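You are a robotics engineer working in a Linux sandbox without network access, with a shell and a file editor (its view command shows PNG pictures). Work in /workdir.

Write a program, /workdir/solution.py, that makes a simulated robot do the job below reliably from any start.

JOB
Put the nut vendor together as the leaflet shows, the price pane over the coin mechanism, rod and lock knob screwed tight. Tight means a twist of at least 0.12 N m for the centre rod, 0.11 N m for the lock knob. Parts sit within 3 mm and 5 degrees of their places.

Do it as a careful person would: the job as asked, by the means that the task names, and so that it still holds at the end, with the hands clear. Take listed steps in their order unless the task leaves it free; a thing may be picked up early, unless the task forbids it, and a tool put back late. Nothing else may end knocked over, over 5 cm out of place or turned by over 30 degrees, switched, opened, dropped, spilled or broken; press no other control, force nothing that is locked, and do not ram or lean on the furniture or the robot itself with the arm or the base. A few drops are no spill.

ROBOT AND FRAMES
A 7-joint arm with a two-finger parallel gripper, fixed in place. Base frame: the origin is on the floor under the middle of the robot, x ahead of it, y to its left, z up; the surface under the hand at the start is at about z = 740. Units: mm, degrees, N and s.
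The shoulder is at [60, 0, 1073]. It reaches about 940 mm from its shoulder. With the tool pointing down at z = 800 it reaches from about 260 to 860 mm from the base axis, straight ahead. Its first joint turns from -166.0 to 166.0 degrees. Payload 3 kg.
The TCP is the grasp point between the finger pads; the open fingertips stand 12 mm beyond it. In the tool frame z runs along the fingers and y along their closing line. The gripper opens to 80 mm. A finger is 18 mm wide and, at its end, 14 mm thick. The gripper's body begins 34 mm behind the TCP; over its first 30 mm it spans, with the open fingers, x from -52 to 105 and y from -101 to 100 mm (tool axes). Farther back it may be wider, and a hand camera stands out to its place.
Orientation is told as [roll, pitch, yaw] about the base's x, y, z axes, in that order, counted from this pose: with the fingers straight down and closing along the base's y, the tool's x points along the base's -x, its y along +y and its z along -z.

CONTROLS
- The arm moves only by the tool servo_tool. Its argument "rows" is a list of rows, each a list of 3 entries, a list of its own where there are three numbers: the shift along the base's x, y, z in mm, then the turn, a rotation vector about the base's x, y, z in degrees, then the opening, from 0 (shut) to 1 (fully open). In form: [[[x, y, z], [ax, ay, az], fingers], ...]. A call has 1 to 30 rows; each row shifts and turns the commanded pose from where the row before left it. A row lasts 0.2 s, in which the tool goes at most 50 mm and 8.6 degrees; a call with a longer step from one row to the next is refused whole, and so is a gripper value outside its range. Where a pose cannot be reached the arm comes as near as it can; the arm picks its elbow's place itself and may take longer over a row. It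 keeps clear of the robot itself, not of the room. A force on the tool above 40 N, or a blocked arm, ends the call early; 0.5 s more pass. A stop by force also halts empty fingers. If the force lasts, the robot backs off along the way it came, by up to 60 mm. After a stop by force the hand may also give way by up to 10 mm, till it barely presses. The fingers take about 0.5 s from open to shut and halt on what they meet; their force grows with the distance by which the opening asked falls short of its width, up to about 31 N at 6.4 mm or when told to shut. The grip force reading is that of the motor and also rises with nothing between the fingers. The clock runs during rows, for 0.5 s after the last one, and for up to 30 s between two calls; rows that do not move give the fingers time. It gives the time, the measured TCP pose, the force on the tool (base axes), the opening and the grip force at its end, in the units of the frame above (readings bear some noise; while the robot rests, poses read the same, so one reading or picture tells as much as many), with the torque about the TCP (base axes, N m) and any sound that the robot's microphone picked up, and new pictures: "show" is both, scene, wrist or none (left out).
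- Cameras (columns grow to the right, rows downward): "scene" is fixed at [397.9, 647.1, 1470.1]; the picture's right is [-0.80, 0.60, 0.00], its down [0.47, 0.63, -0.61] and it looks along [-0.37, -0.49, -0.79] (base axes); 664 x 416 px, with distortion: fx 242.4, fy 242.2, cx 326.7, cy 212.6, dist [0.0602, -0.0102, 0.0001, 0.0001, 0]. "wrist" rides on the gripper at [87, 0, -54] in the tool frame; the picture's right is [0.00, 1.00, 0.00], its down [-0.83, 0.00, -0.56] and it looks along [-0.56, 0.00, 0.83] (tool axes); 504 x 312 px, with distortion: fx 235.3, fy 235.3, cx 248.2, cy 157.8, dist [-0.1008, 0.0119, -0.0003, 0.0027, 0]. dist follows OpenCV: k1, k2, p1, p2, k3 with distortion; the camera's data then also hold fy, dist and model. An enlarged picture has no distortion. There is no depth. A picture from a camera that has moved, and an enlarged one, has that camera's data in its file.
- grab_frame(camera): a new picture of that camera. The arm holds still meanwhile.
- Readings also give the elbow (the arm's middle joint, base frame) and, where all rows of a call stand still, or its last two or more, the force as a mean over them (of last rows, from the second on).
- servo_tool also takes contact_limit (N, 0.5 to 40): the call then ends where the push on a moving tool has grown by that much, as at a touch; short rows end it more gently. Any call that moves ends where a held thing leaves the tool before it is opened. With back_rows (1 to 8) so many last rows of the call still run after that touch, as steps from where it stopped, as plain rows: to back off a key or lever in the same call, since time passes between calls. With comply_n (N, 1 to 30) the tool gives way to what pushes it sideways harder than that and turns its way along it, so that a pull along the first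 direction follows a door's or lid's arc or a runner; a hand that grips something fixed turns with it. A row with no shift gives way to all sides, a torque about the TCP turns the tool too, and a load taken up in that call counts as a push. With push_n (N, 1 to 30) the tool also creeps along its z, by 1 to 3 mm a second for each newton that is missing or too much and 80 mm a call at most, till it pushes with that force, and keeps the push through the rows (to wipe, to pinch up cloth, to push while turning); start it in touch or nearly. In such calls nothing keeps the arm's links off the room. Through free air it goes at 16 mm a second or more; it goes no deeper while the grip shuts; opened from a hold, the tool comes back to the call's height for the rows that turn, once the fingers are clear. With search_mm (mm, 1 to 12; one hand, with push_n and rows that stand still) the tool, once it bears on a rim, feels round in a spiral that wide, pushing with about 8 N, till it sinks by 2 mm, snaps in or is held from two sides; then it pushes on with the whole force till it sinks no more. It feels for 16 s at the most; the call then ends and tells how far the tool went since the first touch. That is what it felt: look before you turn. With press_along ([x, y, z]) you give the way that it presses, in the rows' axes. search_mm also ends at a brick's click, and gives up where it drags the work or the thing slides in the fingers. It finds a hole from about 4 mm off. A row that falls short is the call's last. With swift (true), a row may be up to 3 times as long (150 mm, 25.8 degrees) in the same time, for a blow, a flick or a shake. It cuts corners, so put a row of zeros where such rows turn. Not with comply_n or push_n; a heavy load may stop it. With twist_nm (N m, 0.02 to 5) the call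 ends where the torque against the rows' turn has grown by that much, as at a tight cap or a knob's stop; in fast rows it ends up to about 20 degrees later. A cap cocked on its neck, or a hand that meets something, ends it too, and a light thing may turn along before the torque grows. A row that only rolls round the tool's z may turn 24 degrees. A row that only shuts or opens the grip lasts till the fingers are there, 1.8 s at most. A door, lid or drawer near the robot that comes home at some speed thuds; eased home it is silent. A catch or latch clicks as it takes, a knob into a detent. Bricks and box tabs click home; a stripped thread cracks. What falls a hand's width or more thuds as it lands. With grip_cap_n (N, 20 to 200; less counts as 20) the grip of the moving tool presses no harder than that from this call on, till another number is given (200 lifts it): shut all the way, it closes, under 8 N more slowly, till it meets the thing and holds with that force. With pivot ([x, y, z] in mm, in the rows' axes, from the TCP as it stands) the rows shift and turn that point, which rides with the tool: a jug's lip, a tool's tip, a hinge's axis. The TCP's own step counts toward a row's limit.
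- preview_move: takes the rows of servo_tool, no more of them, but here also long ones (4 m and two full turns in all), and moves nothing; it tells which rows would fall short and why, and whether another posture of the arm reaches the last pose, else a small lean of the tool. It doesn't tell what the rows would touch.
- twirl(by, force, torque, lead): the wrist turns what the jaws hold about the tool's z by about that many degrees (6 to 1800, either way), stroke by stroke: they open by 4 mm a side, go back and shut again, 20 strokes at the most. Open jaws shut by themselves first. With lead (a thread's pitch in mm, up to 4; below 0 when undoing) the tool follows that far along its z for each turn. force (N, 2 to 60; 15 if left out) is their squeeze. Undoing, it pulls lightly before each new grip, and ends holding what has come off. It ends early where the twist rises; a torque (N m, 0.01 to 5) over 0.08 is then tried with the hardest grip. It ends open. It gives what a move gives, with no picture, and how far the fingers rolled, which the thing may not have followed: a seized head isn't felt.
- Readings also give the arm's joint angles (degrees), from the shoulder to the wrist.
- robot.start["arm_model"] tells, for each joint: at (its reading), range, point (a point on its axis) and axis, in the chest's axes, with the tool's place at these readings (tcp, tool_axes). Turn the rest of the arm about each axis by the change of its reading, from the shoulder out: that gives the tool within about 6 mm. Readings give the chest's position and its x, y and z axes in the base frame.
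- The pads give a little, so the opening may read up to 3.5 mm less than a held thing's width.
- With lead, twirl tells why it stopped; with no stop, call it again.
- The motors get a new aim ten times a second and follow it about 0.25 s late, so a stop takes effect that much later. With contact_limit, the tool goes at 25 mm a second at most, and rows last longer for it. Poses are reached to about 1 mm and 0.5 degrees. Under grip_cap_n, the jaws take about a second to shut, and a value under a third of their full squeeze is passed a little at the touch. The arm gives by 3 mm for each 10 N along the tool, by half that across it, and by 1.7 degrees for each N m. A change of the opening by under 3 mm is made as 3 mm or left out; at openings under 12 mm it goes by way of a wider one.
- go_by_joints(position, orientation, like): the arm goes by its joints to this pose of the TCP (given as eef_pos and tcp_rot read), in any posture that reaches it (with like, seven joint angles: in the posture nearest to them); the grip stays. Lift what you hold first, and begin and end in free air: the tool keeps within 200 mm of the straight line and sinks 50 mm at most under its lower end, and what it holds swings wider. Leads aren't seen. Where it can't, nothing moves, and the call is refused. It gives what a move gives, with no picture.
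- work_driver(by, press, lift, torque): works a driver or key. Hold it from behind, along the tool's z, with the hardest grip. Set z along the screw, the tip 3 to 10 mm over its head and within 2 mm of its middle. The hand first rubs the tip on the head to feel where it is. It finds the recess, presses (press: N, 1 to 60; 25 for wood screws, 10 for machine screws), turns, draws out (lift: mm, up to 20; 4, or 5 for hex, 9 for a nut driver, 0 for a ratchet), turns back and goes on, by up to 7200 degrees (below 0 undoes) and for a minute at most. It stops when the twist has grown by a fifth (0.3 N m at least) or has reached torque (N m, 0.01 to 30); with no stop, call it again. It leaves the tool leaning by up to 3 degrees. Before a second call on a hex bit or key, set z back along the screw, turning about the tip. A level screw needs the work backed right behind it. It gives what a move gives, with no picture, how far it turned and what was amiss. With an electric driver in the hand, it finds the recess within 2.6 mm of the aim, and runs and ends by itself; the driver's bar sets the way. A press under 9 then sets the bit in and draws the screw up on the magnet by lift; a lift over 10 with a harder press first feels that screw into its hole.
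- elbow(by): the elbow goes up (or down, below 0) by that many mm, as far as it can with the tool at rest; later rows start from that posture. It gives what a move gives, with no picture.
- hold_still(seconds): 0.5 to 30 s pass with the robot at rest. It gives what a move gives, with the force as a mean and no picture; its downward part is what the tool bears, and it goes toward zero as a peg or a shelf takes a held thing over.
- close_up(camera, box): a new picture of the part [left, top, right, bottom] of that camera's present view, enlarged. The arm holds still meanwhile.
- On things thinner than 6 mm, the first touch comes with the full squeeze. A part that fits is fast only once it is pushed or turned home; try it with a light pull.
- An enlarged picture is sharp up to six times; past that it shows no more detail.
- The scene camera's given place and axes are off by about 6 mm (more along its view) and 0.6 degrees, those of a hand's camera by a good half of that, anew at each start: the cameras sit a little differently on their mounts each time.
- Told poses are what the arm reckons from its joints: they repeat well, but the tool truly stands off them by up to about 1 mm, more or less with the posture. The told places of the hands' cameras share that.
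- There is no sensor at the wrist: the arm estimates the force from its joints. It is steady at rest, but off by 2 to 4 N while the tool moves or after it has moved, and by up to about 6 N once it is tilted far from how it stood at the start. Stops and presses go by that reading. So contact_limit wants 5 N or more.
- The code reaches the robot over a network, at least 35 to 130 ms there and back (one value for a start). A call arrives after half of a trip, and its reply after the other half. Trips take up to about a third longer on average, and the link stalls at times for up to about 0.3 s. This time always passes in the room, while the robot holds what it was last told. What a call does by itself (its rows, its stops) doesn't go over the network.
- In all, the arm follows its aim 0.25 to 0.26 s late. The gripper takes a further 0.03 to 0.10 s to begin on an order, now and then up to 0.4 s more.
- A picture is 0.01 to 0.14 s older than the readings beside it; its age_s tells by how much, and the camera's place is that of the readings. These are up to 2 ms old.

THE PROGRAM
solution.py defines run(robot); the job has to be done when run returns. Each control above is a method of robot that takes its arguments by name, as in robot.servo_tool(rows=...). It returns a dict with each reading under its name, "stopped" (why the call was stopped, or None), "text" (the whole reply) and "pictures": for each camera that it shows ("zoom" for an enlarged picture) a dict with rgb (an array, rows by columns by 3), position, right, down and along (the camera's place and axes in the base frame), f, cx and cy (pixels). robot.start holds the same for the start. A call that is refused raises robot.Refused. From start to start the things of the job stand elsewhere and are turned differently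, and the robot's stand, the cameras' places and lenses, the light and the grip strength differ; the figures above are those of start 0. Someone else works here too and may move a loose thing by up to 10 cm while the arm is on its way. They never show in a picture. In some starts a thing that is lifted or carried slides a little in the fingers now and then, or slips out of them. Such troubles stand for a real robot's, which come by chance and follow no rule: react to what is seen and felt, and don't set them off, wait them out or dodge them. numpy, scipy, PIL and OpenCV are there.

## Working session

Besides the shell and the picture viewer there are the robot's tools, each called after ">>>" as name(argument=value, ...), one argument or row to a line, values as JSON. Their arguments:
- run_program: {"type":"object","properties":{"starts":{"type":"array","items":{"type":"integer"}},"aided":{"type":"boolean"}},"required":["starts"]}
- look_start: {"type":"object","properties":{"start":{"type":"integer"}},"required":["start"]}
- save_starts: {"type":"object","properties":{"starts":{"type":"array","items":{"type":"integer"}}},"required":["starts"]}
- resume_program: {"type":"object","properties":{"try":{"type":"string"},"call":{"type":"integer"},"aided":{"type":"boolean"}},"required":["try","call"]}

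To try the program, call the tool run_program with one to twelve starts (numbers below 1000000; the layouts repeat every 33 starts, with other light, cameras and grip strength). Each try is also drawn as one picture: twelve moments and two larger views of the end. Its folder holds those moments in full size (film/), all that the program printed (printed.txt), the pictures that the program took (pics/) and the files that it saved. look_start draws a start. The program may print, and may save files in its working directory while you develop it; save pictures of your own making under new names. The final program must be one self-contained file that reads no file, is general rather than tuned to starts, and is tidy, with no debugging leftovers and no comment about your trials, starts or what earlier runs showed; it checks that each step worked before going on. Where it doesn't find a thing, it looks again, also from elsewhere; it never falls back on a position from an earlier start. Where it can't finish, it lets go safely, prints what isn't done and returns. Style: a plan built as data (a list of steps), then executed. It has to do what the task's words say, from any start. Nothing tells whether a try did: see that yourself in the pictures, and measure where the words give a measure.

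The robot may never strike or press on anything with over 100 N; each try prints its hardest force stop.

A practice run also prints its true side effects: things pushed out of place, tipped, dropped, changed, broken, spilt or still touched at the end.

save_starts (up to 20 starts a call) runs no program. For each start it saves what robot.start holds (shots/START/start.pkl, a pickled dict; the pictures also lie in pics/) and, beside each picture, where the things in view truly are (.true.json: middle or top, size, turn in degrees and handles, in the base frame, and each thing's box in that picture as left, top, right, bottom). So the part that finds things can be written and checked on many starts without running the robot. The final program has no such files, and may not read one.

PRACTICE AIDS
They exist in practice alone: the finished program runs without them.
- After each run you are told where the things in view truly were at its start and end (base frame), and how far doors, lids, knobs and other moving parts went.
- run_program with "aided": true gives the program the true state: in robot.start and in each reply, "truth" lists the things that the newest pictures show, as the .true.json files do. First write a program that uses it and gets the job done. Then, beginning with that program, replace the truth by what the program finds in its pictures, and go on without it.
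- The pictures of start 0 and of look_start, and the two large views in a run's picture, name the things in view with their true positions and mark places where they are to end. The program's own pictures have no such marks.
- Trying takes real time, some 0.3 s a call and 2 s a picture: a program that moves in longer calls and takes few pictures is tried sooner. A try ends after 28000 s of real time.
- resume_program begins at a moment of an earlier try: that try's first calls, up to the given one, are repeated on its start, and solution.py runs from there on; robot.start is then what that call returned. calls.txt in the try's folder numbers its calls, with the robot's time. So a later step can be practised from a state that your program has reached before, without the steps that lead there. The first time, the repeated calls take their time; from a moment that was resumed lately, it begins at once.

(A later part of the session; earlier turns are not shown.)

View /workdir/tmp/m.png

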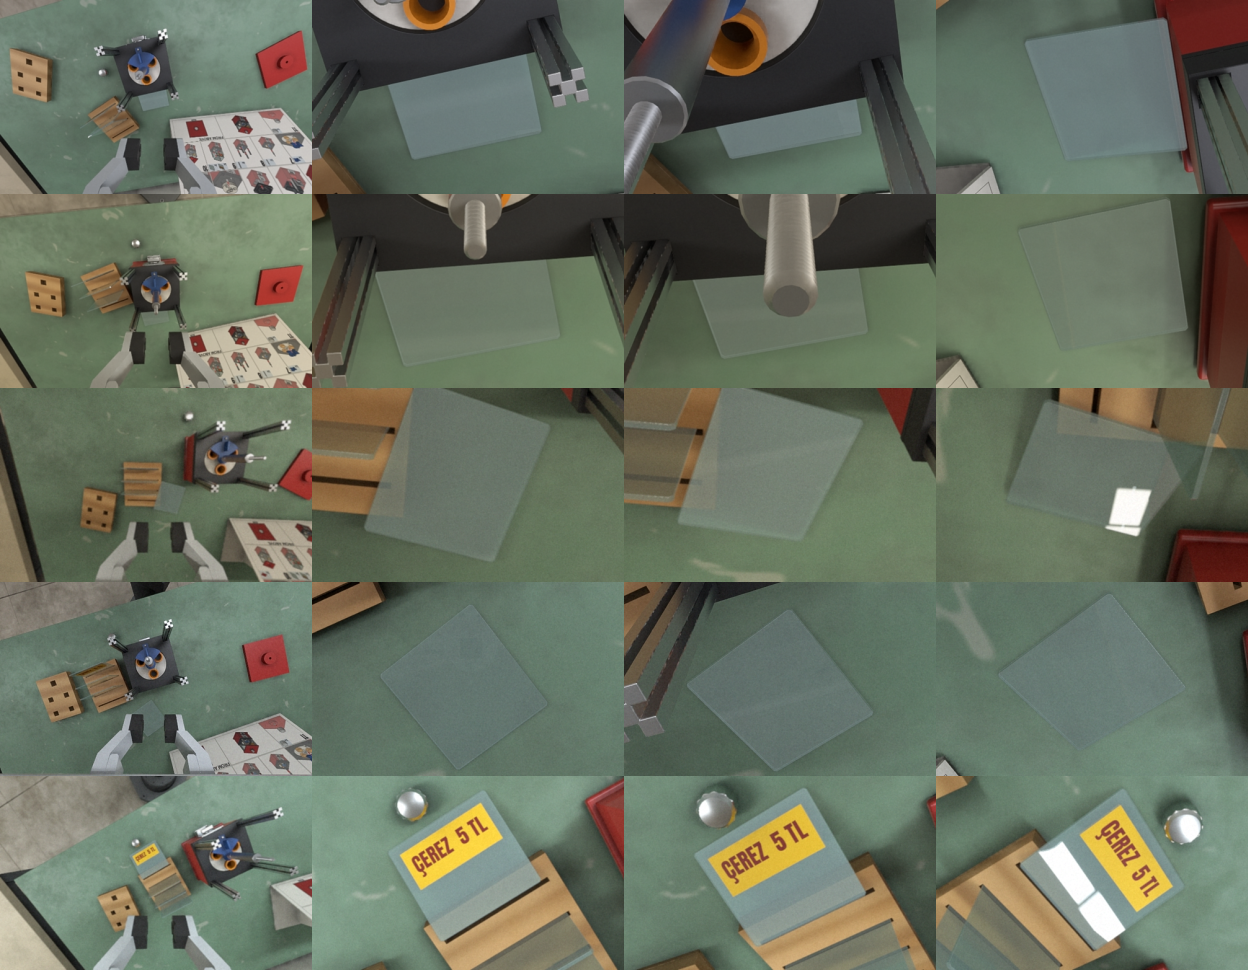

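```bash
cd /workdir && ls && wc -l dev/*.py
```

```text
__pycache__
build.sh
dev
last.txt
pics
resume.txt
runs
sheet.sh
shots
solution.py
start0
tmp
tools_mont.py
    37 dev/cal.py
   106 dev/core.py
    27 dev/dry.py
    38 dev/mk.py
    10 dev/off.py
   226 dev/p1_geom.py
   239 dev/p2_vision.py
   131 dev/p3_parts.py
   225 dev/p4_arm.py
   500 dev/p5_bench.py
   196 dev/p6_grasp.py
   570 dev/p7_job.py
    35 dev/synth.py
    14 dev/t_cal.py
    32 dev/t_drop.py
    17 dev/t_job.py
    11 dev/t_pane.py
    46 dev/t_pdrop.py
     6 dev/t_stock.py
    12 dev/t_tight.py
    16 dev/t_x.py
   132 dev/tail.py
    12 dev/vl.py
    42 dev/xl.py
  2680 total
```

```bash
cd /workdir && cat dev/p1_geom.py dev/p3_parts.py
```

```text
import contextlib
import copy
import functools
import itertools
from collections import namedtuple

import cv2
import numpy as np
from scipy.spatial.transform import Rotation

TABLE = 740.0
UP = np.array([0.0, 0.0, 1.0])
SIX_WAYS = np.vstack([np.eye(3), -np.eye(3)])
DICE = np.random.default_rng(0)


# ---------------------------------------------------------------- poses

def pose(x=0.0, y=0.0, z=0.0, yaw=0.0):
    c, s = np.cos(np.radians(yaw)), np.sin(np.radians(yaw))
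    return np.array([[c, -s, 0, x], [s, c, 0, y], [0, 0, 1, z], [0, 0, 0, 1.0]])


def frame(rot=np.eye(3), at=(0, 0, 0)):
    T = np.eye(4)
    T[:3, :3], T[:3, 3] = rot, at
    return T


def turn(vector):
    return Rotation.from_rotvec(np.asarray(vector, float), degrees=True).as_matrix()


def turn_between(A, B):
    """Rotation vector (degrees, base axes) that takes pose A's axes to pose B's."""
    return Rotation.from_matrix(B[:3, :3] @ A[:3, :3].T).as_rotvec(degrees=True)


def inv(T):
    return np.linalg.inv(T)


def apply(T, points):
    return np.asarray(points, float) @ T[:3, :3].T + T[:3, 3]


def shifted(T, by):
    return frame(T[:3, :3], T[:3, 3] + by)


def nudged(T, step, about):
    """T shifted by step[:3] and turned by step[3:] (degrees) about a point."""
    R = turn(step[3:])
    return frame(R @ T[:3, :3], about + R @ (T[:3, 3] - about) + step[:3])


def upright(T, z):
    """T standing level at the height z."""
    return pose(T[0, 3], T[1, 3], z, yaw_of(T))


def yaw_of(T):
    return np.degrees(np.arctan2(T[1, 0] - T[0, 1], T[0, 0] + T[1, 1]))


def lean_of(T):
    """The angle by which T leans from upright, counted about its own x."""
    return np.degrees(np.copysign(np.arccos(np.clip(T[2, 2], -1, 1)), T[2, 1]))


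def wrap(angle, period=360.0):
    return (angle + period / 2) % period - period / 2


def norm(v):
    return np.linalg.norm(v, axis=-1)


def unit(v):
    return v / np.maximum(norm(v), 1e-9)[..., None]


# ---------------------------------------------------------------- shapes

class Prism:
    """An upright prism, round or with a convex outline; a hole if cut."""

    def __init__(self, z0, z1, outline=None, centre=None, radius=None, cut=False, edges="tbs"):
        self.z0, self.z1, self.cut, self.edges = z0, z1, cut, edges
        self.outline, self.centre, self.radius = outline, centre, radius
        if outline is not None:
            side = unit(np.roll(outline, -1, 0) - outline)
            self.normals = np.c_[side[:, 1], -side[:, 0]]
            self.offsets = (self.normals * outline).sum(1)
        else:
            angles = np.arange(16) * np.pi / 8
            outline = centre + radius * np.c_[np.cos(angles), np.sin(angles)]
        self.corners = np.array([(x, y, z) for x, y in outline for z in (z0, z1)])
        self.low, self.high = self.corners.min(0), self.corners.max(0)

    def holds(self, p):
        inside = (p[:, 2] >= self.z0) & (p[:, 2] <= self.z1)
        q = p[inside, :2]
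        if self.outline is None:
            inside[inside] = ((q - self.centre) ** 2).sum(1) <= self.radius ** 2
        else:
            inside[inside] = (q @ self.normals.T <= self.offsets).all(1)
        return inside

    def samples(self, gap, edges):
        """Points and directions along the top (t), bottom (b) and upright (s) edges."""
        def line(a, b):
            n = min(int(norm(b - a) / gap + 0.937), 70 if a[2] == b[2] else 40)
            share = (np.arange(n) + 0.5)[:, None] / max(n, 1)
            return np.c_[a + share * (b - a), np.tile(unit(b - a), (n, 1))]

        out = [np.zeros((0, 6))]
        for z in [z for key, z in (("t", self.z1), ("b", self.z0)) if key in edges]:
            if self.outline is None:
                n = max(16, int(2 * np.pi * self.radius / gap + 0.437))
                a = (np.arange(n) + 0.5) * 2 * np.pi / n
                ring = self.centre + self.radius * np.c_[np.cos(a), np.sin(a)]
                out.append(np.c_[ring, np.full(n, z), -np.sin(a), np.cos(a), np.zeros(n)])
            else:
                out += [line(np.r_[a, z], np.r_[b, z]) for a, b in zip(self.outline, np.roll(self.outline, -1, 0))]
        if self.outline is not None and "s" in edges:
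            out += [line(np.r_[a, self.z0], np.r_[a, self.z1]) for a in self.outline]
        return np.vstack(out)


def block(x0, x1, y0, y1, z0, z1, **more):
    (x0, x1), (y0, y1) = sorted((x0, x1)), sorted((y0, y1))
    return Prism(z0, z1, outline=np.array([[x0, y0], [x1, y0], [x1, y1], [x0, y1]], float), **more)


def square(side, z0, z1, x=0.0, y=0.0, **more):
    return block(x - side / 2, x + side / 2, y - side / 2, y + side / 2, z0, z1, **more)


def disc(diameter, z0, z1, x=0.0, y=0.0, **more):
    return Prism(z0, z1, centre=np.array([x, y], float), radius=diameter / 2, **more)


class Shape:
    """Prisms added and cut in their order, with the outer edges that a picture can show."""

    def __init__(self, prisms, gap=2.0, clear=False):
        self.prisms, self.gap, self.clear = prisms, gap, clear
        self.lows, self.highs = np.array([(p.low, p.high) for p in prisms if not p.cut]).transpose(1, 0, 2)
        self.low, self.high = self.lows.min(0), self.highs.max(0)
        self.middle, self.tall = (self.low + self.high) / 2, self.high[2] > 80
        self.corners = np.array(list(itertools.product(*zip(self.low, self.high))))
        self.outline = np.vstack([p.corners for p in prisms if not p.cut])
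        self.points, self.tangents, self.outward = self.outer([p.samples(gap, p.edges) for p in prisms])
        rims = [self.outer([p.samples(max(gap, 2.5), "t")])[0] for p in prisms]
        self.walls = np.vstack([rim - depth * UP for p, rim in zip(prisms, rims)
                                for depth in np.arange(0, p.z1 - p.z0, 5)])

    def all_round(self):
        """The same shape with all of its edges, for views from any side."""
        prisms = [copy.copy(prism) for prism in self.prisms]
        for prism in prisms:
            prism.edges = "tbs"
        return Shape(prisms, max(self.gap, 1.0), self.clear)

    def resting(self, lean):
        """The shape's pose when it rests on the origin's level at that lean about its x, its middle over the origin."""
        T = frame(turn((lean, 0, 0)))
        return shifted(T, -np.r_[apply(T, self.middle)[:2], apply(T, self.outline)[:, 2].min()])

    def outer(self, samples):
        """Those edge samples that lie on a convex edge: their points, directions and outward normals."""
        p, t = np.hsplit(np.vstack(samples), 2)
        a = unit(np.cross(t, np.where(np.abs(t[:, 2:]) > 0.5, [0.8, 0.6, 0], UP)))
        angles = np.radians(np.arange(16) * 22.5 + 11)[:, None, None]
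        ring = np.cos(angles) * a + np.sin(angles) * np.cross(t, a)
        filled = self.holds((p + 0.2 * ring).reshape(-1, 3)).reshape(16, -1)
        kept = (filled.sum(0) > 0) & (filled.sum(0) < 7)
        return p[kept], t[kept], -unit((ring * filled[..., None]).sum(0))[kept]

    def holds(self, p):
        inside = np.zeros(len(p), bool)
        near = np.flatnonzero(((p >= self.low - 1) & (p <= self.high + 1)).all(1))
        for prism in self.prisms if len(near) else ():
            inside[near[prism.holds(p[near])]] = not prism.cut
        return inside

    def distance(self, points, most=np.inf):
        """The least distance, up to `most`, from the points to the boxes round the solid pieces; below 0 inside."""
        points = points[((points > self.low - most) & (points < self.high + most)).all(1)]
        beyond = np.maximum(self.lows - points[:, None], points[:, None] - self.highs)
        return (norm(np.maximum(beyond, 0)) + np.minimum(beyond.max(-1), 0)).min(initial=most)

    def edges_from(self, eye):
        """The edges, with the flanks of round pieces as seen from the eye (own axes)."""
        out = [np.c_[self.points, self.tangents, self.outward]]
        for c in self.prisms:
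            if c.outline is None and not c.cut and "s" in c.edges:
                d = eye[:2] - c.centre
                if norm(d) > 2 * c.radius:
                    n = int((c.z1 - c.z0) / self.gap + 0.937)
                    z = c.z0 + (np.arange(n) + 0.5) / n * (c.z1 - c.z0)
                    for side in (-1, 1):
                        a = np.arctan2(d[1], d[0]) + side * np.arccos(c.radius / norm(d))
                        r = np.array([np.cos(a), np.sin(a)])
                        out.append(np.c_[np.tile(c.centre + c.radius * r, (n, 1)), z, np.tile(np.r_[UP, r, 0], (n, 1))])
        out = np.vstack(out)
        return out[:, :3], out[:, 3:6], out[:, 6:]

    def hides(self, points, eye):
        """Which of the points this shape hides from the eye (own axes)."""
        hidden = np.zeros(len(points), bool)
        ray = unit(eye - points)
        ray[np.abs(ray) < 1e-9] = 1e-9
        a, b = (self.low - points) / ray, (self.high - points) / ray
        near = np.maximum(np.minimum(a, b).max(1), 0)
        far = np.minimum(np.maximum(a, b).min(1), norm(eye - points))
        through = np.flatnonzero(far > near)
        if len(through) and not self.clear:
            steps = np.r_[0.1, 0.5, 1.0, np.arange(1.8, (far - near)[through].max(), 1.6)]
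            along = near[through, None] + steps
            rows, cols = np.nonzero(along < far[through, None])
            hit = self.holds(points[through[rows]] + along[rows, cols, None] * ray[through[rows]])
            hidden[through[rows[hit]]] = True
        return hidden


# ---------------------------------------------------------------- the parts
# Each part's origin is on its underside; its front is its -y.

def body_shape():
    return Shape([square(141, 0, 8, edges=""), square(130.3, 8, 84.5, edges="ts"),
                  square(120.1, 12, 84.5, cut=True, edges="t"),
                  block(-25.15, 25.15, -65.15, -60.05, 39.3, 84.5, cut=True),
                  block(-24, 24, -85, -65, 8, 34, edges=""), block(-60, 60, 12.4, 15.4, 12, 22, edges="t"),
                  disc(12, 12, 112.3), disc(6, 112.3, 128, edges="s")])


def mechanism_shape():
    return Shape([block(-29.85, 29.85, -6.05, -3.25, 0, 44, edges="ts"),
                  block(-24.4, 24.4, -3.25, 2.5, 0, 44, edges="ts"),
                  block(-24.4, 24.4, 2.5, 3.3, 0, 35.8, edges=""),
                  block(-29.85, 29.85, 3.3, 6.05, 0, 35.8, edges="ts"),
                  block(-18.5, 18.5, 6.05, 17.6, 0.5, 33),
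                  block(-16.3, 16.3, -19.5, -9.2, 13, 19.5, edges="t")], 1.2)


def drawer_shape():
    return Shape([block(-57.7, 57.7, -20.15, 20.15, 0, 49.8, edges="t"),
                  block(-55.4, 55.4, -17.8, 17.8, 2, 49.8, cut=True, edges="t"),
                  block(-1.9, 1.9, -17.3, 17.3, 2, 69.7)])


def deck_shape():
    return Shape([square(118, 0, 6.7, edges=""), square(130, 6.7, 26.8), disc(84.2, 10.9, 26.8, cut=True),
                  *[square(14.6, 10.9, 26.8, x, y, cut=True, edges="t") for x, y in CORNERS],
                  disc(12.8, 0, 10.9, cut=True, edges="t"), disc(20.6, 0, 10.9, 0, -27, cut=True, edges="t"),
                  disc(8, 26.8, 35, 0, -47), disc(4, 35, 42.5, 0, -47)])


def wheel_shape():
    return Shape([disc(81.7, 0, 13.7), disc(21.5, 13.7, 23.8), disc(13, 0, 23.8, cut=True, edges="t"),
                  *[disc(22.9, 0, 13.7, x, y, cut=True, edges="t") for x, y in POCKETS]], 1.5)


def sleeve_shape():
    return Shape([disc(22.1, 0, 12.1), disc(27.1, 12.1, 20.2), disc(21, 12.1, 20.2, cut=True, edges="t")], 1.0)


def cover_shape():
    arc = np.radians(np.linspace(-54.2, 54.2, 13) - 90)
    sector = np.vstack([[0, 0], 41 * np.c_[np.cos(arc), np.sin(arc)]])
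    return Shape([disc(25.8, 0, 2.7), Prism(0, 2.7, sector, edges="t"),
                  block(-6.9, 6.9, -52, -40, 0, 2.7), block(-1.75, 1.75, -38.6, -17.4, 2.7, 19.6),
                  disc(7.1, 0, 2.7, cut=True, edges="t"), disc(5, 0, 2.7, 0, -47, cut=True, edges="t")], 1.0)


def rod_shape():
    return Shape([disc(16, 0, 79), disc(5.9, 79, 110, edges="s")], 1.0)


def post_shape():
    return Shape([square(5.8, 0, 110, edges="t"),
                  *[square(4.8, 0, 110, x, y) for x in (-4.5, 4.5) for y in (-4.5, 4.5)]], 0.6)


def pane_shape():
    return Shape([block(-51, 51, -1.5, 1.5, 0, 93)], clear=True)


def lid_shape():
    return Shape([square(132.9, 0, 10), disc(39.3, 10, 21.5), disc(7.4, 0, 21.5, cut=True, edges="t")])


def knob_shape():
    return Shape([disc(26.8, 0, 15, edges=""), disc(22, 15, 19.1, edges="t"), disc(7, 0, 8, cut=True, edges="")], 0.7)


def post_rack_shape():
    return Shape([block(-55, 55, -75, 75, 0, 19.6), square(18, 5, 19.6, *ROD_HOLE, cut=True, edges="t"),
                  *[square(16.4, 5, 19.6, x, y, cut=True, edges="t") for x, y in POST_HOLES]])


def pane_rack_shape():
    return Shape([block(-62, 62, -75, 75, 0, 19.6),
                  *[block(-53, 53, y - 2.25, y + 2.25, 5, 19.6, cut=True, edges="t") for y in SLOTS]])


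def leaflet_shape():
    """The leaning leaflet and its easel, as steps that begin at its lower edge."""
    return Shape([block(-220, 220, 0.5 * z - 10, 190, z, z + 15) for z in range(0, 270, 15)], 8.0)


CORNERS = [(x, y) for x in (-54.6, 54.6) for y in (-54.6, 54.6)]
POCKETS = [(26.3 * np.cos(a), 26.3 * np.sin(a)) for a in np.radians([90, 210, 330])]
POST_HOLES = [(x, y) for x in (-28, 28) for y in (0, 50)]
ROD_HOLE = (0, -50)
SLOTS = (-54, -18, 18, 54)
CHAMFER = 2.0

# period: the turn after which the part looks the same (0 if round)
# patch: the width, length, middle's y and height of the coloured patch that it shows from above
# enough: the share of its edges that must fit a picture
# leans: how it may come to lie after a fall; enough_fallen: the share that must then fit three pictures
Kind = namedtuple("Kind", "name shape period colour patch enough leans enough_fallen",
                  defaults=(None, None, 0.5, (), 0.5))

BODY = Kind("body", body_shape(), 360, "red", (130, 130, 0, 84))
MECHANISM = Kind("coin mechanism", mechanism_shape(), 360, "grey", (56, 26, 2, 33), 0.5, (44, 119, -90, -144), 0.55)
DRAWER = Kind("coin drawer", drawer_shape(), 180, "dark", (116, 40, 0, 50), 0.5, (90,))
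DECK = Kind("deck", deck_shape(), 360, "dark", (130, 130, 0, 27))
WHEEL = Kind("wheel", wheel_shape(), 120, "white", (74, 74, 0, 14))
SLEEVE = Kind("sleeve", sleeve_shape(), 0, "orange", (24, 24, 0, 18), 0.5, (78, 180))
COVER = Kind("chute cover", cover_shape(), 360, "blue", (44, 44, -22, 3))
ROD = Kind("centre rod", rod_shape(), 0, "grey", (16, 90, 0, 14), 0.5, (30, 60, 90), 0.46)
POST = Kind("post", post_shape(), 90, "grey", (14, 100, 0, 14), 0.5, (30, 60, 90), 0.6)
PANE = Kind("clear pane", pane_shape(), 180)
PRICE_PANE = PANE._replace(name="price pane")
LID = Kind("lid", lid_shape(), 90, "red", (133, 133, 0, 9))
KNOB = Kind("lock knob", knob_shape(), 0, "grey", (24, 24, 0, 18), 0.7, (90, 180), 0.4)
POST_RACK = Kind("post rack", post_rack_shape(), 360, "wood", (110, 150, 0, 19))
PANE_RACK = Kind("pane rack", pane_rack_shape(), 180, "wood", (124, 150, 0, 19))
LEAFLET = Kind("leaflet", leaflet_shape(), 360)


@functools.lru_cache(maxsize=None)
def finger_shape(opening, pads=True):
    """Both fingers in the tool's frame."""
    pieces = ((11, 27, -34, -11), (10, 20, -11, -5), (9, 14.5, -5, 11.5))[:3 if pads else 2]
    return Shape([block(-half, half, side * opening / 2, side * (opening / 2 + thick), z0, z1)
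                  for side in (-1, 1) for half, thick, z0, z1 in pieces], 3.0)


PALM = Shape([block(-23, 23, -101, 101, -64, -34), block(-32, 32, -104, 104, -100, -64),
              block(-46, 46, -104, 104, -160, -100), block(-52, -23, -23, 23, -90, -34),
              block(23, 106, -18, 18, -100, -38)], 12.0)
```

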